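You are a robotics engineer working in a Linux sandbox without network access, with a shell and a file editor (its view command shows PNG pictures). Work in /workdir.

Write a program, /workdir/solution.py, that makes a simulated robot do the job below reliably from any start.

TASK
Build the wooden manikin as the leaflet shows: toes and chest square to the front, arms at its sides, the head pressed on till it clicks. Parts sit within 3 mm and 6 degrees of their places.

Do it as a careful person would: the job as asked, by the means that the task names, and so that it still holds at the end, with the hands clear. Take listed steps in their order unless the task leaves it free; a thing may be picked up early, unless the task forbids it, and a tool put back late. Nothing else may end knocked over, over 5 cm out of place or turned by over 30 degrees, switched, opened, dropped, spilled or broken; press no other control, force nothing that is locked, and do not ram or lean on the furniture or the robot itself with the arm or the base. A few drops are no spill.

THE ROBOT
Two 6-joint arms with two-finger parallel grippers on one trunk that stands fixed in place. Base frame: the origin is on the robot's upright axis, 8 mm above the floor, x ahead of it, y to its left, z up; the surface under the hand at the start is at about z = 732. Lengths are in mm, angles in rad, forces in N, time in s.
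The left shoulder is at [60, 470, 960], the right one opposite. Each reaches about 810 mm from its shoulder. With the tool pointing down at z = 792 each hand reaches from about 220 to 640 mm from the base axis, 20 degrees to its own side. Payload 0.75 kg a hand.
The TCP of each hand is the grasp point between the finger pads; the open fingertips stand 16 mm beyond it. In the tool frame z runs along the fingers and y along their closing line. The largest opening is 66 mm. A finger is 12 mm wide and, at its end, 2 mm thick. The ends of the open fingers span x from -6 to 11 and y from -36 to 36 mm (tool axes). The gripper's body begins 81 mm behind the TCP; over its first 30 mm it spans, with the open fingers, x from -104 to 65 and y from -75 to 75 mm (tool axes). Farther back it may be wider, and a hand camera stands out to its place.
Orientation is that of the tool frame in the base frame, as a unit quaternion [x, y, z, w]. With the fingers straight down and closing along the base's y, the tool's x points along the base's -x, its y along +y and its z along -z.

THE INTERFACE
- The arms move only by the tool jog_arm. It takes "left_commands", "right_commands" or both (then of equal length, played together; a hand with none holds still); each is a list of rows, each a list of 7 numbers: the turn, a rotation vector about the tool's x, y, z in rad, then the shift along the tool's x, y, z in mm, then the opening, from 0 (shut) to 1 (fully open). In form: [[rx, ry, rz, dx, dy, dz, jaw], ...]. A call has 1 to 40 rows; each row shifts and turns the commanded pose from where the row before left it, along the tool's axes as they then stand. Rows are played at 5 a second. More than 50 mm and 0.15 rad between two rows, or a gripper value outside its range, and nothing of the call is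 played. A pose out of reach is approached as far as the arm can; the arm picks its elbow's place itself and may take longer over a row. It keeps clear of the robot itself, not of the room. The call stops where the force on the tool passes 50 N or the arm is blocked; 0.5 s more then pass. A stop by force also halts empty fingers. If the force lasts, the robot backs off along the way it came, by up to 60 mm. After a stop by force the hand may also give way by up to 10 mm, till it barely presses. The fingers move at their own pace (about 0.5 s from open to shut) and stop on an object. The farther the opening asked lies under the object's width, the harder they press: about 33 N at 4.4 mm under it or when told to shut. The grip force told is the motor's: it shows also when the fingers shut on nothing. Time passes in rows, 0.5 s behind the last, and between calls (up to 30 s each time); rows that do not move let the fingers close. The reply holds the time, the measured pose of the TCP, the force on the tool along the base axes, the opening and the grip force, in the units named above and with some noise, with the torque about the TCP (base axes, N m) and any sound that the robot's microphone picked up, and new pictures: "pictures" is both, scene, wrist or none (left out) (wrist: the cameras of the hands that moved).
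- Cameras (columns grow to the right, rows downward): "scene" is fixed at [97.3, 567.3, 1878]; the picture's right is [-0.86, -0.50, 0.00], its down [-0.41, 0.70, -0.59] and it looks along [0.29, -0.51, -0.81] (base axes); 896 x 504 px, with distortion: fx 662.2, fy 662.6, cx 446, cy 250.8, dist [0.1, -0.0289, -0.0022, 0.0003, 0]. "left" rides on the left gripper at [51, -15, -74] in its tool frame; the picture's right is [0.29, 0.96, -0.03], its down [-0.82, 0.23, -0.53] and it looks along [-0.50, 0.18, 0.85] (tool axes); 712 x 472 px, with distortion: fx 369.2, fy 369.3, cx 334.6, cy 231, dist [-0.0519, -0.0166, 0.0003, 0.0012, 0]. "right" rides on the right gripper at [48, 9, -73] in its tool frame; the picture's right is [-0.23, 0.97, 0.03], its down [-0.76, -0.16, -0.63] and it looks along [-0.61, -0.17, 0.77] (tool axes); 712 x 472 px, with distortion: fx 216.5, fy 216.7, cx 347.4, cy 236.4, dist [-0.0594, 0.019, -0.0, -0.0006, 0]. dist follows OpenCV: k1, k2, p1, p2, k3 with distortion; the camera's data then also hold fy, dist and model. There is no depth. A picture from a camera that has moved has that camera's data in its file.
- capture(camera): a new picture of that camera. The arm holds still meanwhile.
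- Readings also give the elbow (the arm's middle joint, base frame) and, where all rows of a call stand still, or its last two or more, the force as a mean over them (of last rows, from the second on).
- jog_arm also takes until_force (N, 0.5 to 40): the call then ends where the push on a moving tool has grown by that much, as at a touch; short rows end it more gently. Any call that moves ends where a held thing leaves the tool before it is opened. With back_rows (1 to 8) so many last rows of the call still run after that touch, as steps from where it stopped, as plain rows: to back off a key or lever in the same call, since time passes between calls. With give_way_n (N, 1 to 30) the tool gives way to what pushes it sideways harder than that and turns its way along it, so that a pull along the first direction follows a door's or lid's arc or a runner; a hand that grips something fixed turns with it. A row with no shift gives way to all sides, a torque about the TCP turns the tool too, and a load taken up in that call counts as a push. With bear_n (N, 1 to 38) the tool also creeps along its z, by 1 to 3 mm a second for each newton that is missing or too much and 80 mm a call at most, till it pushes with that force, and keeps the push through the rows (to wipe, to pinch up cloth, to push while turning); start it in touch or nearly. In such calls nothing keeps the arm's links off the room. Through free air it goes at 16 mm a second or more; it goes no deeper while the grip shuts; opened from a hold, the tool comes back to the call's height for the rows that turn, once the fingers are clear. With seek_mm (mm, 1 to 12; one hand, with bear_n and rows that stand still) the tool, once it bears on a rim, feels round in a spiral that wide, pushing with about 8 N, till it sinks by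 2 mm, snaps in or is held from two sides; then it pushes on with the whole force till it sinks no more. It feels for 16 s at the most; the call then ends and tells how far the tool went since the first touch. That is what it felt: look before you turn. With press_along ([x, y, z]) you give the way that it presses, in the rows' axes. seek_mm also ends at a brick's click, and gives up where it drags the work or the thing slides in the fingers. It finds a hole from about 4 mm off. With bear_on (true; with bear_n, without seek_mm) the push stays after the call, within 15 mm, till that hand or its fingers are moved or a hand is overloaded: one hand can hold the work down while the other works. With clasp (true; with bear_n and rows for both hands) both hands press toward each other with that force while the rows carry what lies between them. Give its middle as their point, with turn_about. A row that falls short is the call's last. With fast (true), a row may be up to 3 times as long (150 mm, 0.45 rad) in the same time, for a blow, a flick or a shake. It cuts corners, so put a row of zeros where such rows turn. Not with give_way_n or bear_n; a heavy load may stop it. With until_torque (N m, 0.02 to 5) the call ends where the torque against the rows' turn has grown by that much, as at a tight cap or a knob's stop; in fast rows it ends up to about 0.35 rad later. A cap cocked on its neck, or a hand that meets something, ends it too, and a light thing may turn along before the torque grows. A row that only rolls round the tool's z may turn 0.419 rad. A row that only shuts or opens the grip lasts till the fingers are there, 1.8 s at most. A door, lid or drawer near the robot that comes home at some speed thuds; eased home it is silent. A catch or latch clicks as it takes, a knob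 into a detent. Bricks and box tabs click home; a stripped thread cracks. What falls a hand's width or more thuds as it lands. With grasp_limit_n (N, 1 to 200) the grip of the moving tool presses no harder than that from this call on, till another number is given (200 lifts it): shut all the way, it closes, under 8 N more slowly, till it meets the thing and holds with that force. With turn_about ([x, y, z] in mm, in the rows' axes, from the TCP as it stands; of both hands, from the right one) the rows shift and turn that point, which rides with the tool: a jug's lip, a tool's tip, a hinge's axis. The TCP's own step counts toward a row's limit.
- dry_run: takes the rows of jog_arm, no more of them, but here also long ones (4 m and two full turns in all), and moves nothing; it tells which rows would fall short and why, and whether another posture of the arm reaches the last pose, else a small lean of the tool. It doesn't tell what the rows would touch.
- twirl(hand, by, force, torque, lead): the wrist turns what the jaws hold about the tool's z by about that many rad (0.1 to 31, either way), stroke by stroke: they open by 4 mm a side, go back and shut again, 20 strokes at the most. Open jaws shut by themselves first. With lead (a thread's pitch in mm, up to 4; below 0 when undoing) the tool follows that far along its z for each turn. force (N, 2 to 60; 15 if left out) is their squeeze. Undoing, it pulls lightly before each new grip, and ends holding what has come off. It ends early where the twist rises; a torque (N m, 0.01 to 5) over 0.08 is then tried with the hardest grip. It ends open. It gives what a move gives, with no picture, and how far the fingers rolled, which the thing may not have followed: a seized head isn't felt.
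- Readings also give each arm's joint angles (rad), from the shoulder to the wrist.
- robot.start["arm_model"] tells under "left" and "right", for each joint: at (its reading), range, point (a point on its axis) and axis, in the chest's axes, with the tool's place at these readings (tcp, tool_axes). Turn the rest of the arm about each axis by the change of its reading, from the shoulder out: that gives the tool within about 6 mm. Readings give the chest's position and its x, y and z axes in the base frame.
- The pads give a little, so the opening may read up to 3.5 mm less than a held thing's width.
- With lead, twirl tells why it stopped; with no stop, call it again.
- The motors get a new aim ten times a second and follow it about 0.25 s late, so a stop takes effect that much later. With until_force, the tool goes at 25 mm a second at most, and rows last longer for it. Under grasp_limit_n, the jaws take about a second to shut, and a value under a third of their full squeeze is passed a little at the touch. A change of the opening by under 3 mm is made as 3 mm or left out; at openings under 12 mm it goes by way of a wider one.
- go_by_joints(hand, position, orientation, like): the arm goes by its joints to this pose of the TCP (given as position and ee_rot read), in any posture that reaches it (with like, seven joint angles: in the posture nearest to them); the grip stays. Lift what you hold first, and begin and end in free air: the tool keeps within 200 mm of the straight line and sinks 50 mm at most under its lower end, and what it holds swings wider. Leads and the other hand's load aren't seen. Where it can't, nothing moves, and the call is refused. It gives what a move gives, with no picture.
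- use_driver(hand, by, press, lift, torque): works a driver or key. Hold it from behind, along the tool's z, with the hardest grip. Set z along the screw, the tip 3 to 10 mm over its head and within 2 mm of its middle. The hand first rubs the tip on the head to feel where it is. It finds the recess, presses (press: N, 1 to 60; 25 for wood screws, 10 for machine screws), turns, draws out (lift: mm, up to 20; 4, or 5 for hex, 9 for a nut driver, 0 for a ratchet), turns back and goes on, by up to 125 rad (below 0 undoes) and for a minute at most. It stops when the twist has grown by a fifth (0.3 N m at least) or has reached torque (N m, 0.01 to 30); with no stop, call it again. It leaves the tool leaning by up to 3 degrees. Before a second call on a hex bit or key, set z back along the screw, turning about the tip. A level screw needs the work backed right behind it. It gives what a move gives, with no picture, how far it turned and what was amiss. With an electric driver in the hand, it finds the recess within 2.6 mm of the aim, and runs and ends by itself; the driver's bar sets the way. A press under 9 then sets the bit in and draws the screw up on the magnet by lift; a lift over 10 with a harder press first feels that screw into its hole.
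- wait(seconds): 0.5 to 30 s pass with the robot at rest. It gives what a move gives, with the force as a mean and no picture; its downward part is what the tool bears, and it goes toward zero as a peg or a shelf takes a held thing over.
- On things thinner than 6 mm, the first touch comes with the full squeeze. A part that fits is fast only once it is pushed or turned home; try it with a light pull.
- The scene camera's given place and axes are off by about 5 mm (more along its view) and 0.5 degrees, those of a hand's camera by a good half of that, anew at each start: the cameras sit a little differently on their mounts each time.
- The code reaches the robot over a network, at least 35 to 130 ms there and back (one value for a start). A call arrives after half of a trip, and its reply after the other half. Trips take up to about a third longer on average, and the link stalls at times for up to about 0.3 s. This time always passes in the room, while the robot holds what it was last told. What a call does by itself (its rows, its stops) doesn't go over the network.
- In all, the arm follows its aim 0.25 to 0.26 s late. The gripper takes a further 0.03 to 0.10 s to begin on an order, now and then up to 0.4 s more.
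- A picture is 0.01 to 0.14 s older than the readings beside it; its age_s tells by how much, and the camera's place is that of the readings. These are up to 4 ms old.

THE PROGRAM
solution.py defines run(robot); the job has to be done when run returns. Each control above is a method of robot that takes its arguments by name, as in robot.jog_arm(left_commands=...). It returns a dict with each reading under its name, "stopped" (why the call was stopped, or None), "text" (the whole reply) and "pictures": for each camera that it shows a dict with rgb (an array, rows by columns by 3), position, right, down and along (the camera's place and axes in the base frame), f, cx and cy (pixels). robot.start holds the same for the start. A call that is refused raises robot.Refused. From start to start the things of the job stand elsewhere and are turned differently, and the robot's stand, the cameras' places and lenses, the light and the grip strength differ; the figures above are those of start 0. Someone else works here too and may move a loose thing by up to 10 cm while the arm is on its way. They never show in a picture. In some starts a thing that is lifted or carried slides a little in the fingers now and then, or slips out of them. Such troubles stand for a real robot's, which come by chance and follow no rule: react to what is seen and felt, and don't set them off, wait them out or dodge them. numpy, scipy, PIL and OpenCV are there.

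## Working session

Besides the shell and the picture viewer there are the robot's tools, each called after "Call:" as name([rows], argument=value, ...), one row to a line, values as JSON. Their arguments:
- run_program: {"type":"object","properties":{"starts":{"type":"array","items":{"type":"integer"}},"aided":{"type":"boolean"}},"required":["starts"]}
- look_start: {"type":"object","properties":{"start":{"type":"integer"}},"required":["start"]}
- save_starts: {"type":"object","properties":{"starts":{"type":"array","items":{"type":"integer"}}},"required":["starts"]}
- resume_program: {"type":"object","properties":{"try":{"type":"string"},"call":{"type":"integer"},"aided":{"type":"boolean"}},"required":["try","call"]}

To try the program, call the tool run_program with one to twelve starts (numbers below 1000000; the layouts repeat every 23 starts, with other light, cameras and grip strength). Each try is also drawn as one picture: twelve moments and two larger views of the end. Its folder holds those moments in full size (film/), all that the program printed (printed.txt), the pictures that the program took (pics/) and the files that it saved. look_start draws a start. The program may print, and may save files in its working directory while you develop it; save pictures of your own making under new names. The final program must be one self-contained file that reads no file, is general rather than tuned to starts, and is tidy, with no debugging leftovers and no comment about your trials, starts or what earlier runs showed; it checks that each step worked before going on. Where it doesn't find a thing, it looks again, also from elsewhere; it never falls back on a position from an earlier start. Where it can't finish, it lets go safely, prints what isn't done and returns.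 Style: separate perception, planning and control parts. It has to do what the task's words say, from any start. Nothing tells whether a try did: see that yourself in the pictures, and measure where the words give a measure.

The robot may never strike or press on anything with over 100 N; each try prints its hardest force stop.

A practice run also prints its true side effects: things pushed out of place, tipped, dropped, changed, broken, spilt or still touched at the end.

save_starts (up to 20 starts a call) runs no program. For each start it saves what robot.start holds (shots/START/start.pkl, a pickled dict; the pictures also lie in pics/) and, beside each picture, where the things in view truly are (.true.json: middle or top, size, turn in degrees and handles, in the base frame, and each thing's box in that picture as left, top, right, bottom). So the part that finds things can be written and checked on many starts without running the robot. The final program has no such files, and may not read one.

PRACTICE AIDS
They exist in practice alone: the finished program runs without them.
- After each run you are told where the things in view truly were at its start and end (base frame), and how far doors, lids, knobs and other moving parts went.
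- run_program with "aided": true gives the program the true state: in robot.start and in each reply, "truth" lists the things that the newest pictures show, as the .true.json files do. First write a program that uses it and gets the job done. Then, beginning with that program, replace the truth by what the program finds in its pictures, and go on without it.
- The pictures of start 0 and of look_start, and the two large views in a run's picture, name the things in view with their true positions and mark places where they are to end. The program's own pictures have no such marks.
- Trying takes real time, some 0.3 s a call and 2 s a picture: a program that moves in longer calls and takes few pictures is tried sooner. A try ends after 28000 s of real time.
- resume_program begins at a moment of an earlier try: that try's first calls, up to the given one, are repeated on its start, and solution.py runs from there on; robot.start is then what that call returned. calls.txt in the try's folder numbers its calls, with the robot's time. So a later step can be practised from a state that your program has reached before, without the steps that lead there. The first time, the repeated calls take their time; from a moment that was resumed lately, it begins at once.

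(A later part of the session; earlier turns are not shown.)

```bash
cd /workdir && ls && wc -l src/*.py && cat build.sh r.sh && cat src/52_handling.py
```

```text
build.sh
old
pics
r.sh
runs
shots
solution.py
src
start0
tmp
   145 src/00_head.py
    99 src/10_kinematics.py
   164 src/20_shapes.py
   104 src/22_manikin.py
   168 src/30_views.py
   128 src/32_fitting.py
   327 src/34_finding.py
   121 src/40_planning.py
   401 src/42_grips.py
   282 src/50_control.py
   255 src/52_handling.py
   267 src/60_job.py
   101 src/dev.py
    20 src/e12.py
    23 src/e13.py
    30 src/x1.py
    22 src/x2.py
    10 src/x3.py
     3 src/x4.py
    13 src/x5.py
    15 src/x6.py
    16 src/x7.py
     7 src/xt.py
  2721 total
#!/bin/bash
# build.sh [extra files...]  -> solution.py ; also lib.py without extras
cd /workdir; cat src/[0-9]*.py > tmp/lib.py; cat src/[0-9]*.py "$@" > solution.py; python3 -c "import ast;ast.parse(open('/workdir/solution.py').read())"
#!/bin/bash
# r.sh RUN CALL : prepare a resume
echo /workdir/runs/$1/ck$2.pkl > /workdir/tmp/resume.txt; ls $(cat /workdir/tmp/resume.txt) >/dev/null; /workdir/build.sh src/dev.py ${@:3}
# ======================================================================================
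# Control: handling parts
# ======================================================================================

SEEN = 0.4      # the least support at which a thing counts as seen


def require_seen(*things):
    for thing in things:
        if thing.support < SEEN:
            raise Trouble(f"the {thing.name} is not seen where it should be")


def reach(rig, move, within):
    """Brings an open hand round a part, looking on the way whether it and its neighbours are still in place."""
    scene, arm, part = rig.scene, move.arm, move.part
    giver, planned = rig.other(arm), part.pose @ move.hold
    views = rig.look_at(arm, part, (planned @ arm.mount)[:3, 3], 1)
    arm.set_jaw(move.width + PLAY)
    rig.go(arm, arm.chain.solve(planned @ shift(-UP * APPROACH)))
    views.append(rig.look(arm))
    fit({part: doubt(0.1, 0.1, 2, 2) if giver.held else resting_doubt(part, scene.board)}, views, scene.things)
    require_seen(part)
    for thing in [scene.plinth, *scene.loose]:
        if length(thing.middle - part.middle) < 200 and is_gone(thing, views, scene.things):
            raise Trouble(f"the {thing.name} is no longer where it was")
    if length((part.pose @ move.hold - planned)[:3, 3]) > 6:
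        raise Trouble(f"the {part.name} is not quite where it was")
    for back in (30, 14):
        arm.slide(part.pose @ move.hold @ shift(-UP * back))
    views.append(rig.look(arm))
    if is_gone(part, views[-1:], scene.things):
        raise Trouble(f"the {part.name} is no longer before the fingers")
    fit({part: doubt(0.02, 0.05, 1, 1)}, views, scene.things, (2.5,))
    goal = part.pose @ move.hold
    arm.slide(goal @ shift(-UP * 2), 2.0)
    arm.settle(goal, PAD, goal[:3, 1], within, tries=7)


def grasp(rig, move):
    arm, part, giver = move.arm, move.part, rig.other(move.arm)
    reach(rig, move, (0.9, 0.7, 0.02))
    arm.set_jaw(0, FULL_FORCE if part.name in WEIGHT else GRIP_FORCE)
    if not max(0.6 * move.width - 3, 0.8) < arm.width < move.width + 4:
        raise Trouble(f"the fingers closed to {arm.width:.0f} mm on the {part.name}, which is {move.width:.0f} mm wide")
    arm.held = part
    if giver.held:
        let_go(giver)
        rig.rest(giver)


def lift(arm, height, pin):
    """Lifts the held part, off a pin of the given length.

    There it is first set upright and then raised bit by bit, since a leaning bore binds.
    """
    part, start = arm.held, arm.held.pose
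    if pin:
        start = shift(part.middle) @ pose_of(swing(start[:3, 2], UP)) @ shift(-part.middle) @ start
        arm.settle(start @ arm.hold, inverse(arm.hold)[:3, 3], within=(0.8, 2.0, 0.025), tries=3)
    for _ in range(12):
        if (risen := (part.pose - start)[2, 3]) < pin - 6:
            arm.slide(shift(UP * (risen + 4)) @ start @ arm.hold, 2.0)
    if risen >= pin - 6:
        arm.slide(shift(UP * height) @ start @ arm.hold)
    if (part.pose - start)[2, 3] < pin + 6:
        arm.push_down(arm.q, np.zeros(3), 0)
        let_go(arm)
        raise Trouble(f"the {part.name} does not come free")


def let_go(arm):
    arm.held = None
    arm.set_jaw(arm.width + PLAY + 1.5)
    arm.slide(arm.pose @ shift(-UP * APPROACH))


def twist_arm(rig, move, turn):
    """Turns a hanging arm on its pin by rolling the wrist alone, which leaves the rest of the figure still.

    A slanting hand tilts the arm as well, so it goes in strokes that stay within the pin's play.
    """
    arm, part = move.arm, move.part
    reach(rig, move, (0.9, 0.15, 0.03))
    roll = turn / arm.pose[2, 2]
    strokes = 1 + int(abs(roll) * length(arm.pose[:2, 2]) / (3 * DEG))
    for _ in range(strokes):
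        arm.set_jaw(0, LIGHT_FORCE)
        arm.roll(roll / strokes)
        arm.set_jaw(move.width + PLAY)
    part.pose = nudged(part.pose, np.r_[UP * turn, 0, 0, 0])
    arm.slide(arm.pose @ shift(-UP * APPROACH))


def press_head(rig, move):
    """Sets the fingers astride the head and pushes it down, harder and harder till it clicks."""
    arm, head = move.arm, move.part
    over_mouth = shift(-head.pose[:3, 3]) @ head.pose @ move.hold
    reach(rig, move, (2.0, 2.0, 0.05))
    start = shift(head.pose[:3, 3]) @ over_mouth
    point, goal = apply(inverse(over_mouth), UP * CROWN * head.scale), shift(-9 * UP) @ start
    arm.settle(start, point, within=(0.5, 1.5, 0.02))
    arm.set_jaw(move.width)
    with contextlib.suppress(Trouble):
        arm.slide(goal, 2.0)
        q = arm.chain.approach(arm.q, goal)
        for force in range(6, 47, 4):
            if not rig.clicked and arm.force[2] < 42 and length((arm.pose - goal)[:3, 3]) < 12:
                arm.push_down(q, point, force)
    arm.push_down(arm.q, point, 0)
    arm.set_jaw(move.width + 1.5 * PLAY)
    arm.slide(shift(5 * UP) @ start)
    arm.slide(arm.pose @ shift(-UP * APPROACH))


def locate_held(rig, arm, views):
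    """Finds a held part in the views; it may have slid, or swung about the line between the pads."""
    part, hold, things = arm.held, arm.hold, rig.scene.things
    fit({part: doubt(0.06, 0.12, 1.5, 1.5)}, views, things)
    for count, sideways in ((40, 0.0), (120, 0.25)):
        if part.support < 0.55:
            slips = [nudged(shift(PAD), twist) @ shift(-PAD)
                     for twist in rig.chance.standard_t(3, (count, 6)) * [sideways, 0.3, sideways, 3, 8 * sideways, 3]]
            fit_from([part.pose, *(arm.pose @ slips @ inverse(hold))], part, doubt(0.15, 0.3, 2, 2), views, things)
    require_seen(part)


def locate_on_seat(scene, part, seat, views):
    """Measures a part against the pin that it is to sit on."""
    owner, doubts = seat.owner, {part: doubt(0.03, 0.06, 1.5, 1.5)}
    if seat.step:
        plinth = replace(scene.plinth, pose=shift(scene.plinth.pose[:3, 3]) @ spin(heading(scene.plinth.pose)))
        fit({plinth: doubt(0, 0.012, 2, 0.5)}, views, [one for one in scene.things if one is not scene.plinth], play=0.7)
        if plinth.support > SEEN:
            scene.shift_figure(plinth.pose)
        doubts[owner] = doubt(0.006, 0.003, 1, 0.5) if owner is scene.plinth else doubt(0.015, 0.05, 1.5, 0.7)
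    fit(doubts, views, scene.things, (4.0, 1.8), 0.7)
    require_seen(*doubts)


def locate_figure(scene, views):
    """Measures all built parts at once; any of them may have turned far on its pin."""
    doubts = {thing: doubt(0.02, 0.1 if thing.name == "arm" else 0.05, 1.5, 1) for thing in scene.figure}
    fit(doubts, views, scene.things, (5.0, 3.0), 0.7)
    for step, part in scene.built.items():
        if step.name in ("shin", "chest", "arm"):
            fit_from([part.pose, *seat_for(scene, step).perches(step.name, 20)], part, doubt(0.03, 0.15, 1.5, 1),
                     best_views(views, part.middle, 6), scene.things)
    fit(doubts, views, scene.things, (3.0, 1.8, 1.8), 0.7)
    require_seen(scene.plinth)


def lower(arm, seat, height):
    """Leads the held part down to a height over its seat; tells whether it got there unhindered."""
    part, behind = arm.held, 0.0
    for _ in range(30):
        now = seat.offset(part).height
        if now < height + 0.7 or behind > 4.5:
            break
        aim = max(height, now - (3.5 if abs(now - seat.rise) < 9 else 18))
        arm.slide(seat.nearest(part, aim) @ arm.hold, 2.0)
        behind = 0.8 * behind + max(seat.offset(part).height - aim - 0.2 * (now - aim), 0) + 0.5 * (aim == height)
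    return seat.offset(part).height < height + 2.5


def aim_at_seat(arm, seat, height):
    goal = seat.nearest(arm.held, height) @ arm.hold
    if length((goal - arm.pose)[:3, 3]) > 2:
        arm.slide(goal, 2.0)
    arm.settle(goal, inverse(arm.hold)[:3, 3], within=(0.5, 1.5, 0.01))


def measure_held(rig, arm, seat):
    part = arm.held
    views = rig.watch(arm, part, [part.pose[:3, 3] + UP * z for z in (2, -3, -14)] if seat.rise else ())
    locate_held(rig, arm, views)
    locate_on_seat(rig.scene, part, seat, views)
    return seat.offset(part)


def has_slipped(rig, arm):
    """Whether the hand's own camera shows the held part elsewhere than it is thought to be."""
    part, twin = arm.held, replace(arm.held)
    fit({twin: doubt(0.03, 0.03, 1, 1)}, [rig.look(arm)], [one for one in rig.scene.things if one is not part])
    return twin.support < SEEN or length((twin.pose - part.pose)[:3, 3]) > 2


def thread(rig, arm, seat):
    """Brings the held part from over a pin onto it, and down to just over its seat."""
    for _ in range(7):
        offset = measure_held(rig, arm, seat)
        if seat.holds(arm.held):
            if offset.height < seat.halt + 5:
                return
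        elif offset.height < seat.rise + 3:
            arm.slide(shift(UP * (seat.rise + 10 - offset.height)) @ arm.pose)
            continue
        elif offset.aside > 6 or offset.tilt > 0.1 or abs(offset.turn) > 0.2:
            aim_at_seat(arm, seat, max(offset.height, seat.rise + 10))
            continue
        else:
            aim_at_seat(arm, seat, seat.rise + 3)
        if lower(arm, seat, seat.halt) and not has_slipped(rig, arm):
            return
    raise Trouble(f"the {arm.held.name} does not go onto its pin")


def set_down(rig, arm, seat):
    """Sets the held part, which is just over its seat, straight and down, and lets go of it."""
    part = arm.held
    with contextlib.suppress(Trouble):
        if abs(seat.offset(part).turn) > 1 * DEG or not seat.rise:
            aim_at_seat(arm, seat, min(seat.offset(part).height, seat.halt))
        lower(arm, seat, 4.0 if seat.step == HEAD else 0.0)
    if part.name == "arm" and seat.rise:
        part.pose = seat.nearest(part) @ HANGING
    let_go(arm)


def put(rig, arm, seat, tool):
    """Carries the held part to a seat, at which the tool will be about in the given pose."""
    rig.go(arm, arm.chain.solve(shift(UP * (seat.rise + HOVER)) @ tool))
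    if seat.rise:
        arm.slide(shift(UP * (seat.rise + 12)) @ tool)
        thread(rig, arm, seat)
    else:
        measure_held(rig, arm, seat)
    set_down(rig, arm, seat)


def lay_aside(rig, arm):
    """Puts the held part down on the board as it is, without looking at it."""
    rig.rest(rig.other(arm), arm)
    delivery = plan_delivery(arm, rig.room(arm), waiting_seats(rig.scene, arm.held, [lowered(arm)], rig.chance))
    if not delivery:
        raise Trouble(f"there is no place to put the {arm.held.name}")
    seat, tool = delivery
    rig.go(arm, arm.chain.solve(shift(UP * HOVER) @ tool))
    lower(arm, seat, 1.0)
    let_go(arm)


def withdraw(rig, arm):
    """Takes a hand clear of the work: straight up with a part, or else opened and back along its fingers."""
    if not arm.held and arm.jaw == 0:
        arm.set_jaw(arm.width + PLAY)
    for _ in range(6 if arm.held else 2):
        if rig.room(arm).arm_gaps(arm, arm.q, arm.front).min() >= 10:
            break
        if arm.held:
            lift(arm, 30.0, 0.0)
        else:
            arm.slide(arm.pose @ shift(-UP * APPROACH / 2))
```

```bash
cd /workdir && cat src/50_control.py src/60_job.py
```

```text
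# ======================================================================================
# Control
# ======================================================================================

LIGHT_FORCE, GRIP_FORCE, FULL_FORCE = 4.0, 20.0, 200.0


class Arm:
    """Moves one arm in joint space and makes up for the sag and friction of its joints."""
    ROW_SHIFT, ROW_TURN, ROWS = 46.0, 0.14, 40
    SOFTNESS = np.array([4.0, 4.1, 4.5, 10.0, 9.0, 10.0]) * 1e-6    # rad for each N mm

    def __init__(self, rig, side):
        self.rig, self.side = rig, side
        start = rig.robot.start
        self.chain = Chain(start["arm_model"][side], np.array(start["chest position"], float))
        self.held = None            # the thing in the fingers
        self.take_reading(start)
        self.jaw = float(np.clip(self.width / FULL_OPENING, 0, 1))
        self.way = np.ones(6)       # the direction in which each joint last moved
        self.command = None         # the commanded pose, when known
        self.aim = None             # its joint values
        self.mount = inverse(self.pose) @ View(start["pictures"][side], side).told

    def take_reading(self, reply):
        """Merges the coarse joint angles with the finer reading of the tool's pose."""
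        side = self.side
        q = self.chain.from_reading(reply[f"{side}_joint angles"])
        read = pose_of(Rotation.from_quat(reply[f"{side}_ee_rot"]).as_matrix(), reply[f"{side}_position"])
        weight = 1 / np.repeat([7e-4, 0.1], 3)
        rows = np.vstack([weight[:, None] * self.chain.jacobian(q), np.eye(6) / 6e-4])
        gap = np.r_[weight * twist_between(self.chain.read_pose(q), read), np.zeros(6)]
        q += np.linalg.lstsq(rows, gap, rcond=None)[0]
        if self.held:
            self.held.pose = self.chain.pose(q) @ inverse(self.hold)
        self.q, self.width = q, reply[f"{side}_grip_width"]
        self.force = np.array(reply.get(f"{side}_mean force", reply[f"{side}_ft_force"]), float)

    @property
    def pose(self):
        return self.chain.pose(self.q)

    @property
    def hold(self):
        """The tool's pose in the frame of the held thing."""
        return inverse(self.held.pose) @ self.pose

    @property
    def front(self):
        """The fingers and what they hold, in the tool's frame."""
        load = [solid.moved(inverse(self.hold)) for solid in self.held.shape.solids] if self.held else []
        return fingers(round(self.width)) + load

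    @property
    def covers(self):
        """The arm as it may stand in a camera's way: poses, solids and margins."""
        _, fore, tool = self.chain.frames(self.q)
        return [(tool, fingers(round(self.width)) + hand_back(self.mount), 2.0), (fore, LINK, 0.0)]

    def lead(self, q, way):
        """How far the command has to be ahead of joints that move in the given directions."""
        load = self.chain.load(q)
        sag = np.array([0, 2.3 + 3.25 * load, 6.5, 0.5, 1.5, 0])
        friction = np.array([2.4, 7.2 + 1.85 * abs(load), 7.5, 3.5, 4.0, 3.0])
        weight = WEIGHT.get(self.held.name, 0.0) if self.held else 0.0
        return (way * friction - sag) * 1e-3 + (weight and weight * self.SOFTNESS * self.chain.jacobian(q)[5])

    def anchor(self, q):
        """Goes to q by the robot's own joint move, after which the commanded pose is known."""
        self.way = np.where(np.abs(q - self.q) > 0.01, np.sign(q - self.q), 0)
        aim = q + self.lead(q, self.way)
        pose = self.chain.read_pose(aim)
        self.aim = None
        self.rig.call("go_by_joints", hand=self.side, position=pose[:3, 3].tolist(),
                      orientation=Rotation.from_matrix(pose[:3, :3]).as_quat().tolist(),
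                      like=self.chain.to_reading(aim))
        self.aim, self.command = aim, pose

    def send(self, aims, **options):
        """Plays joint commands as rows, rounded as the robot rounds them."""
        rows = []
        for aim in aims:
            twist = twist_between(self.command, self.chain.read_pose(aim))
            size = max(length(twist[3:]) / self.ROW_SHIFT, length(twist[:3]) / self.ROW_TURN)
            count = 1 + int(size / (3 if options.get("fast") else 1))
            for pose in self.chain.read_pose(np.linspace(self.aim, aim, count + 1)[1:]):
                step = inverse(self.command) @ pose
                turn, move = rotation_vector(step[:3, :3]).round(4), step[:3, 3].round(1)
                rows.append([*turn.tolist(), *move.tolist(), self.jaw])
                self.command = self.command @ pose_of(rotation(turn), move)
            self.aim = aim
        for first in range(0, len(rows), self.ROWS):
            reply = self.rig.call("jog_arm", **{f"{self.side}_commands": rows[first:first + self.ROWS]}, **options)
            if reply["stopped"]:
                self.aim, self.command, self.way = self.q.copy(), self.chain.read_pose(self.q), np.zeros(6)
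                raise Trouble(f"the {self.side} arm {reply['stopped']}")

    def follow(self, path, take_up=False, **options):
        """Leads the joints through the given values.

        With take_up, joints that turn back first get a row of their own to overcome friction.
        """
        aims, last = [], self.q
        stray = self.aim - self.q - self.lead(self.q, self.way)
        for q in path:
            way = np.where(np.abs(q - last) > 1e-6, np.sign(q - last), self.way)
            stray = stray * np.exp(-np.abs(q - last).max() / 0.02)
            stray = np.where(way == self.way, stray, 0.0)
            if take_up and np.any(way[1:3] != self.way[1:3]):
                aims.append(last + self.lead(last, 0.8 * way) + stray)
            aims.append(q + self.lead(q, way) + stray)
            self.way, last = way, q
        self.send(aims, **options)

    def travel(self, path):
        """Moves through free air along a joint path, slowly at its ends and corners."""
        path = np.array([self.q, *path])
        bends = angle_between(path[1:-1] - path[:-2], path[2:] - path[1:-1])
        places = []
        for start, end in itertools.pairwise([0, *1 + np.flatnonzero(bends > 0.3), len(path) - 1]):
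            shares = np.linspace(0, 1, 4 + int((end - start) / (2.5 if self.held else 4.0)))[1:]
            places += list(start + (end - start) * shares ** 2 * (3 - 2 * shares))
        self.follow(np.array([np.interp(places, np.arange(len(path)), joint) for joint in path.T]).T, fast=True)
        if np.abs(self.q - path[-1]).max() > 0.06:
            self.anchor(path[-1])

    def slide(self, goal, step=3.0, **options):
        """Moves the tool along a straight line, as closely as the joints' limits allow."""
        path = np.array(list(itertools.accumulate(straight_line(self.pose, goal, step), self.chain.approach, initial=self.q)))
        rest = twist_between(self.chain.pose(path[-1]), goal)
        if length(rest[3:]) > 5 or length(rest[:3]) > 0.2:
            raise Trouble(f"the {self.side} arm cannot follow a straight line there")
        idle = np.abs(path - self.q).max(axis=0) < 8e-4
        path[:, idle] = self.q[idle]
        self.follow(path[1:], take_up=True, **options)

    def miss(self, goal, point, axis):
        """How far a point of the tool is from its goal: across the axis, along it, and the turn."""
        gap = apply(goal, point) - apply(self.pose, point)
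        along = gap @ axis
        return length(gap - along * axis), abs(along), length(twist_between(self.pose, goal)[:3])

    def settle(self, goal, point=(0, 0, 0), axis=UP, within=(0.5, 1.0, 0.012), tries=10):
        """Creeps to a pose in small steps, sparing joints that would have to turn back."""
        point = np.asarray(point, float)
        weight = np.zeros((6, 6))
        weight[:3, :3] = np.eye(3) / within[2]
        weight[3:, 3:] = np.eye(3) / within[0] + np.outer(axis, axis) * (1 / within[1] - 1 / within[0])
        for attempt in range(tries):
            if np.all(self.miss(goal, point, axis) < np.multiply(within, 1 + 0.13 * attempt)):
                break
            gap = weight @ np.r_[twist_between(self.pose, goal)[:3], apply(goal, point) - apply(self.pose, point)]
            self.follow([self.q + self.best_step(weight @ self.chain.jacobian(self.q + self.chain.offsets, point), gap)])

    def best_step(self, effect, gap):
        """The joint step that leaves the least error, counting how roughly each joint answers."""
        onward, back = np.full(6, 5e-4), np.array([1.2, 4.0, 3.0, 1.5, 1.5, 1.5]) * 1e-3
        best = (np.inf, None)
        for moving in itertools.product((False, True), repeat=6):
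            moving = np.array(moving)
            if moving.any():
                step = np.zeros(6)
                step[moving] = np.linalg.lstsq(effect[:, moving], gap, rcond=None)[0]
                rough = moving * (np.where(step * self.way > 0, onward, back) + 0.05 * np.abs(step))
                cost = np.sum((gap - effect @ step) ** 2) + np.sum((effect * rough) ** 2)
                best = min(best, (cost, step), key=lambda entry: entry[0])
        return best[1]

    def roll(self, angle):
        """Turns the last joint and no other."""
        self.send(self.aim + np.outer(np.linspace(0, angle, 4)[1:], np.eye(6)[5]))
        self.way = np.r_[self.way[:5], np.sign(angle)]

    def push_down(self, q, point, force):
        """Holds the joints at q and winds them up, so that a point of the tool pushes straight down."""
        torques = -force * self.chain.jacobian(q + self.chain.offsets, point)[5]
        aim = q + self.lead(q, self.way) + self.SOFTNESS * torques
        self.send([*np.linspace(self.aim, aim, 4)[1:], aim])

    def set_jaw(self, width, force=FULL_FORCE):
        self.jaw = float(np.clip(width / FULL_OPENING, 0, 1))
        self.send([self.aim, self.aim], grasp_limit_n=force)


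class Rig:
    """The robot in its scene: moves the arms clear of all things and takes pictures with them."""

    def __init__(self, robot):
        self.robot, self.scene = robot, None
        self.clicked = False        # whether the microphone has picked up a click
        self.arms = [Arm(self, side) for side in SIDES]
        self.chance = np.random.default_rng(0)

    def call(self, name, **arguments):
        try:
            reply = getattr(self.robot, name)(**arguments)
        except self.robot.Refused as refusal:
            raise Trouble(f"{name} was refused: {refusal}") from refusal
        self.clicked |= any(sound in str(reply.get("heard")) for sound in ("click", "snap"))
        if "left_position" in reply:
            for arm in self.arms:
                arm.take_reading(reply)
        return reply

    def other(self, arm):
        return self.arms[1 - self.arms.index(arm)]

    def room(self, arm, without=None):
        other = self.other(arm)
        return Room(self.scene.obstacles(without or arm.held), self.scene.floor).beside(other, other.q, other.width)

    def rooms(self, part):
        return {arm: self.room(arm, part) for arm in self.arms}

    def go(self, arm, q):
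        if not arm.chain.within_limits(q, 0.0):
            raise Trouble(f"the {arm.side} arm cannot reach there")
        if np.abs(arm.q - q).max() > 0.01:
            arm.travel(find_route(arm, q, self.room(arm)))

    def rest(self, *arms):
        for arm in arms:
            if np.abs(arm.q - rest_posture(arm)).max() > 0.04:
                self.go(arm, rest_posture(arm))
                arm.anchor(rest_posture(arm))
            if arm.jaw < 1 and not arm.held:
                arm.set_jaw(FULL_OPENING)

    def look(self, arm):
        self.call("wait", seconds=0.5)
        view = View(self.call("capture", camera=arm.side)["pictures"][arm.side], arm.side, arm.q, arm.width)
        view.place_on(arm.chain, arm.mount)
        view.other_hand = self.other(arm).covers
        return view

    def look_at(self, arm, thing, eye, count, also=()):
        """Views of a thing, and also of some points, from other sides than an eye has and than each other."""
        probes = np.array([*apply(thing.pose, self.chance.choice(thing.shape.filling, 6)), *also])
        covers = [(one.pose, one.shape.solids, -2.0) for one in self.scene.things if one is not thing] + self.other(arm).covers
        views = []
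        for _ in range(count):
            postures = view_postures(arm, probes, covers, [eye] + [view.eye for view in views], self.room(arm))
            for q in itertools.islice(postures, 0, 40, 10):
                with contextlib.suppress(NoWay):
                    self.go(arm, q)
                    views.append(self.look(arm))
                    break
        return views

    def watch(self, arm, thing, also=()):
        """Views of a thing: one from the hand that works on it, and two from the other hand."""
        own = self.look(arm)
        views = [own, *self.look_at(self.other(arm), thing, own.eye, 2, also)]
        self.rest(self.other(arm))
        return views

    def tour(self, targets, pitches, distances, room):
        """Views of the targets by one arm after the other."""
        views = []
        for arm in self.arms:
            own = room.beside(self.other(arm), self.other(arm).q, FULL_OPENING)
            for q in survey_postures(arm, targets, pitches, distances, own, self.chance):
                with contextlib.suppress(NoWay):
                    arm.travel(find_route(arm, q, own))
                    views.append(self.look(arm))
            arm.travel(find_route(arm, rest_posture(arm), own))
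        return views

    def overview(self, columns):
        """Views of the whole work area, taken from well above all that may be there."""
        targets = np.array(combinations_of([370, 490, 610], np.linspace(-330, 170, columns), [np.mean(WORK_Z)])).T
        points = block((680, 700), WORK_Y, (900, 1030)).skin(20)
        if self.scene:
            points = np.concatenate([points, self.scene.obstacles()])
        return self.tour(targets, (0.6, 1.6), (220, 380), Room(points, lambda places: WORK_Z[1] + 125))

    def side_views(self, count):
        """Views from postures like those in which the arms will work on the figure."""
        targets = self.scene.plinth.middle + self.chance.uniform([-60, -120, 50], [60, 120, 260], (count, 3))
        return self.tour(targets, (0.0, 0.8), (60, 200), Room(self.scene.obstacles(), self.scene.floor))


# ======================================================================================
# The job
# ======================================================================================

# The turns that need no correction while the figure is being built, and once it is whole.
SQUARE_AT_FIRST = {"shin": 3.5 * DEG, "chest": 2.0 * DEG, "arm": 15 * DEG}
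SQUARE_AT_LAST = {"shin": 4.2 * DEG, "chest": 3.2 * DEG, "arm": 3.5 * DEG}
INSPECTIONS = (2, len(STEPS))   # the numbers of parts at which the figure is looked over
PATIENCE = 12                   # troubles before a step is given up


class Job:
    """Decides from what is known about the scene what is to be done next."""

    def __init__(self, robot):
        self.rig, self.scene = Rig(robot), None
        self.goals = []             # the seats towards which the part in hand is on its way
        self.stale = False          # things may have moved unseen
        self.inspected = False      # the figure was found in order and has not been touched since
        self.corrections, self.troubles = Counter(), Counter()

    def explore(self):
        """Calibrates the arms and finds all things, with more views as long as that fails.

        Once it is known where things stand, views from low down make the calibration finer.
        """
        rig, views = self.rig, []
        for arm in rig.arms:
            arm.anchor(rest_posture(arm))
        for tries_left in (2, 1, 0):
            views += rig.overview(3 if views else 5)
            try:
                self.make_sense(views, [])
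                break
            except Trouble:
                if not tries_left:
                    raise
        self.make_sense(views, rig.side_views(14))

    def make_sense(self, views, side_views):
        """Sets up the arms' calibration and the scene, in a frame in which the board is level."""
        rig = self.rig
        mounts, marks = calibrate(views + side_views, {arm.side: arm.chain for arm in rig.arms})
        board = find_board(Survey(views))
        level = shift(board.pose[:3, 3]) @ spin(heading(board.pose)) @ inverse(board.pose)
        board.pose, marks = level @ board.pose, apply(level, marks)
        for arm in rig.arms:
            arm.chain.foot, arm.mount = level @ arm.chain.foot, mounts[arm.side]
        for view in views:
            view.pose, view.tool = level @ view.pose, level @ view.tool
        survey = Survey(views)
        scene = Scene(board, find_plinth(survey, board), find_leaflet(marks, board))
        scene.loose = self.scene.loose if self.scene else []
        self.scene = rig.scene = scene
        self.find_loose(survey)
        scene.clutter = find_clutter(survey, board, scene.things[1:], marks)

    def find_loose(self, survey):
        """Checks where the loose parts were thought to be, and searches for those that are not there."""
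        scene = self.scene
        for part in scene.loose:
            fit({part: resting_doubt(part, scene.board)}, best_views(survey.views, part.middle, 10), scene.things)
        scene.loose = [part for part in scene.loose if part.support > 0.55]
        known = scene.things[2:]
        names = list((Counter(step.name for step in STEPS) - Counter(part.name for part in known)).elements())
        pins = [("arm", seat) for seat in post_seats(scene)] + [(seat.step.name, seat) for seat in open_seats(scene)]
        perched = [Thing(name, scene.board.scale, pose, 0.7) for name, seat in pins if name in names for pose in seat.perches(name, 12)]
        if names:
            scene.loose += find_parts(survey, scene.board, scene.plinth, names, known, perched)
        for seat in open_seats(scene):
            for part in scene.loose:
                if part.name == seat.step.name and seat.holds(part, ROUGH):
                    scene.build(seat.step, part)

    def take_stock(self):
        """Looks the whole scene over again, and finds what has moved."""
        scene = self.scene
        self.rig.rest(*self.rig.arms)
        survey = Survey(self.rig.overview(3))
        fit({scene.board: doubt(0, 0.03, 8)}, survey.views, reaches=(20.0, 10.0, 2.9))
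        riders = [replace(part, pose=inverse(scene.plinth.pose) @ part.pose) for part in scene.built.values()]
        scene.shift_figure(find_plinth(survey, scene.board, riders).pose)
        self.find_loose(survey)
        self.stale = self.inspected = False

    def plan(self, parts, seats):
        """The next move for one of like parts; the hardest one goes first and has the choice of seats."""
        rig, scene, self.goals = self.rig, self.scene, seats
        for scene.cramped in (False, True):
            moves = [plan_move(scene, part, seats, rig.rooms(part), rig.chance) for part in parts]
            move = max(moves, key=lambda move: move.cost if move.cost < NO_WAY_YET else -move.cost)
            if NO_WAY_YET <= move.cost < np.inf:
                self.goals = stepping_stones(scene, move.part, seats, rig.rooms(move.part), rig.chance) or seats
                move = plan_move(scene, move.part, self.goals, rig.rooms(move.part), rig.chance)
            if move.cost < np.inf:
                return move
        if (move := plan_odd_grip(parts[0], rig.rooms(parts[0]), rig.chance)).cost < np.inf:
            return move
        for other in sorted(scene.loose, key=lambda one: length(one.middle - parts[0].middle)):
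            if other not in parts and length(other.middle - parts[0].middle) < 160:
                move = plan_clearing(scene, other, rig.rooms(other), parts[0], rig.chance)
                if move.cost < np.inf:
                    self.goals = [move.seat]
                    return move
        raise Trouble(f"no hand can take the {parts[0].name}")

    def fetch(self, parts, seats):
        if not parts:
            raise Trouble(f"the {seats[0].step.name} is not found")
        self.rig.rest(*self.rig.arms)
        move = self.plan(parts, seats)
        grasp(self.rig, move)
        lift(move.arm, move.lift, sum(post.rise for post in post_seats(self.scene) if post.holds(move.part, ROUGH)))
        self.deliver(move.arm, [move.seat] if move.seat else [])

    def deliver(self, arm, planned):
        """Brings a held part to its planned seat, else to another goal, the other hand or a waiting place."""
        rig, scene, part = self.rig, self.scene, arm.held
        rig.rest(rig.other(arm))
        if has_slipped(rig, arm):
            locate_held(rig, arm, rig.watch(arm, part))
        room = rig.room(arm)
        delivery = plan_delivery(arm, room, planned) or plan_delivery(arm, room, self.goals)
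        if not delivery and self.hand_over(arm):
            return
        delivery = delivery or plan_delivery(arm, room, waiting_seats(scene, part, resting_poses(part.name, part.scale), rig.chance))
        if not delivery:
            raise Trouble(f"the {part.name} cannot be put anywhere with this grip")
        seat, tool = delivery
        self.inspected &= not seat.step
        put(rig, arm, seat, tool)
        locate_on_seat(scene, part, seat, rig.watch(arm, part))
        if seat.step:
            if not seat.holds(part):
                raise Trouble(f"the {part.name} is not on its pin")
            scene.build(seat.step, part)
            while self.needs_correction(seat.step):
                self.correct(seat.step)

    def hand_over(self, giver):
        """Passes the held part to the other hand, if that hand can then seat it; tells whether it did."""
        rig, part, taker = self.rig, giver.held, self.rig.other(giver)
        room = Room(self.scene.obstacles(part), self.scene.floor)
        targets = seat_stations({taker: room.beside(giver, rest_posture(giver), FULL_OPENING)}, grips_for(part.name, part.scale), self.goals)
        cost, posture = plan_meeting(room, giver, giver.hold, giver.width, targets, 1.5)
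        if cost < np.inf:
            rig.go(giver, posture)
            locate_held(rig, giver, rig.watch(giver, part))
            move = best_move(part, part_stations({taker: rig.room(taker, part)}, part, 0.0), targets)
            if move.cost < np.inf:
                grasp(rig, move)
        return taker.held is part

    def sits_well(self, step):
        offset = seat_for(self.scene, step).offset(self.scene.built[step])
        if step == HEAD:
            return self.rig.clicked or offset.height < 2
        limits = SQUARE_AT_LAST if HEAD in self.scene.built else SQUARE_AT_FIRST
        return abs(offset.turn) < limits.get(step.name, np.pi) + 0.2 * DEG * self.corrections[step] and offset.height < 2.5

    def needs_correction(self, step):
        return not self.sits_well(step) and self.corrections[step] < 8

    def correct(self, step):
        """Presses the head on, twists an arm round, or takes hold of a part again to set it straight and down."""
        rig, part, seat = self.rig, self.scene.built[step], seat_for(self.scene, step)
        offset = seat.offset(part)
        self.corrections[step] += 1
        rig.rest(*rig.arms)
        if step == HEAD:
            if (move := plan_press(part, rig.rooms(part))).cost < np.inf:
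                self.inspected = False
                press_head(rig, move)
                part.pose = seat.nearest(part) if rig.clicked else part.pose
        elif step.name == "arm" and offset.height < 2.5 and (move := plan_twist(part, rig.rooms(part))).cost < np.inf:
            self.inspected = False
            twist_arm(rig, move, np.clip(-offset.turn, -0.25, 0.25))
        elif (move := plan_turn(part, seat, rig.rooms(part))).cost < np.inf:
            self.inspected = False
            grasp(rig, move)
            measure_held(rig, move.arm, seat)
            set_down(rig, move.arm, seat)
            locate_on_seat(self.scene, part, seat, rig.watch(move.arm, part))

    def inspect(self):
        """Measures the figure from all round, and corrects what does not sit well."""
        rig, scene = self.rig, self.scene
        rig.rest(*rig.arms)
        targets = 2 * [scene.plinth.at(0, -20, 30)[:3, 3], *(part.middle for part in scene.figure if part.name == "arm")]
        views = rig.tour(targets, (0.4, 1.6), (60, 130), Room(scene.obstacles(), scene.floor))
        locate_figure(scene, views)
        for step, part in list(scene.built.items()):
            if step.name in ("arm", "head") and is_gone(part, views, scene.things):
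                del scene.built[step]
                raise Trouble(f"the {part.name} is no longer on the figure")
        self.inspected = True
        for step in filter(self.needs_correction, list(scene.built)):
            self.correct(step)
            if step == CHEST and not self.inspected:
                break

    def advance(self):
        """Does the next thing that is due; tells whether there was one."""
        rig, scene = self.rig, self.scene
        if not scene:
            self.explore()
        elif holders := [arm for arm in rig.arms if arm.held]:
            self.deliver(holders[0], [])
        elif self.stale:
            self.take_stock()
        elif not scene.built and not stands_firm(scene, 25.0 if self.troubles[0] < 3 else 3.0):
            self.fetch([scene.plinth], [plinth_seat(scene)])
        elif not self.inspected and len(scene.built) in INSPECTIONS:
            self.inspect()
        elif seats := open_seats(scene):
            self.fetch([part for part in scene.loose if part.name == seats[0].step.name], seats)
        else:
            return False
        return True

    def recover(self, for_good):
        """Frees the hands after a trouble. A part stays in hand unless it has given trouble there before."""
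        rig, scene = self.rig, self.scene
        rig.call("wait", seconds=1.5)
        for arm in sorted(rig.arms, key=lambda one: one.held is not None):
            part = arm.held
            if part and (arm.width < 1.5 or part in scene.built.values() or part.name == "head" and rig.clicked):
                arm.held, scene.loose = None, [one for one in scene.loose if one is not part]
            withdraw(rig, arm)
            if arm.held:
                self.troubles[part] += 1
                if for_good or self.troubles[part] > 1:
                    lay_aside(rig, arm)
        self.stale = not any(arm.held for arm in rig.arms)

    def undone(self):
        """What is not done, in words."""
        built = self.scene.built if self.scene else {}
        return ([f"{step.name} not in place" for step in STEPS if step not in built]
                + [f"{step.name} not straight" for step in built if not self.sits_well(step)]
                + ["the head has not clicked"] * (not self.rig.clicked))

    def work(self):
        going = True
        while going:
            try:
                going = self.advance()
            except Trouble as trouble:
                print("trouble:", trouble)
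                if not self.scene:
                    return
                self.troubles[len(self.scene.built)] += 1
                going, self.stale = self.troubles[len(self.scene.built)] < PATIENCE, True
                with contextlib.suppress(Trouble):
                    self.recover(for_good=not going)
        for arm in self.rig.arms:
            with contextlib.suppress(Trouble):
                self.rig.rest(arm)


def run(robot):
    job = Job(robot)
    job.work()
    undone = job.undone()
    print("not done: " + "; ".join(undone) if undone else "done: the manikin is built and its head has clicked")
```

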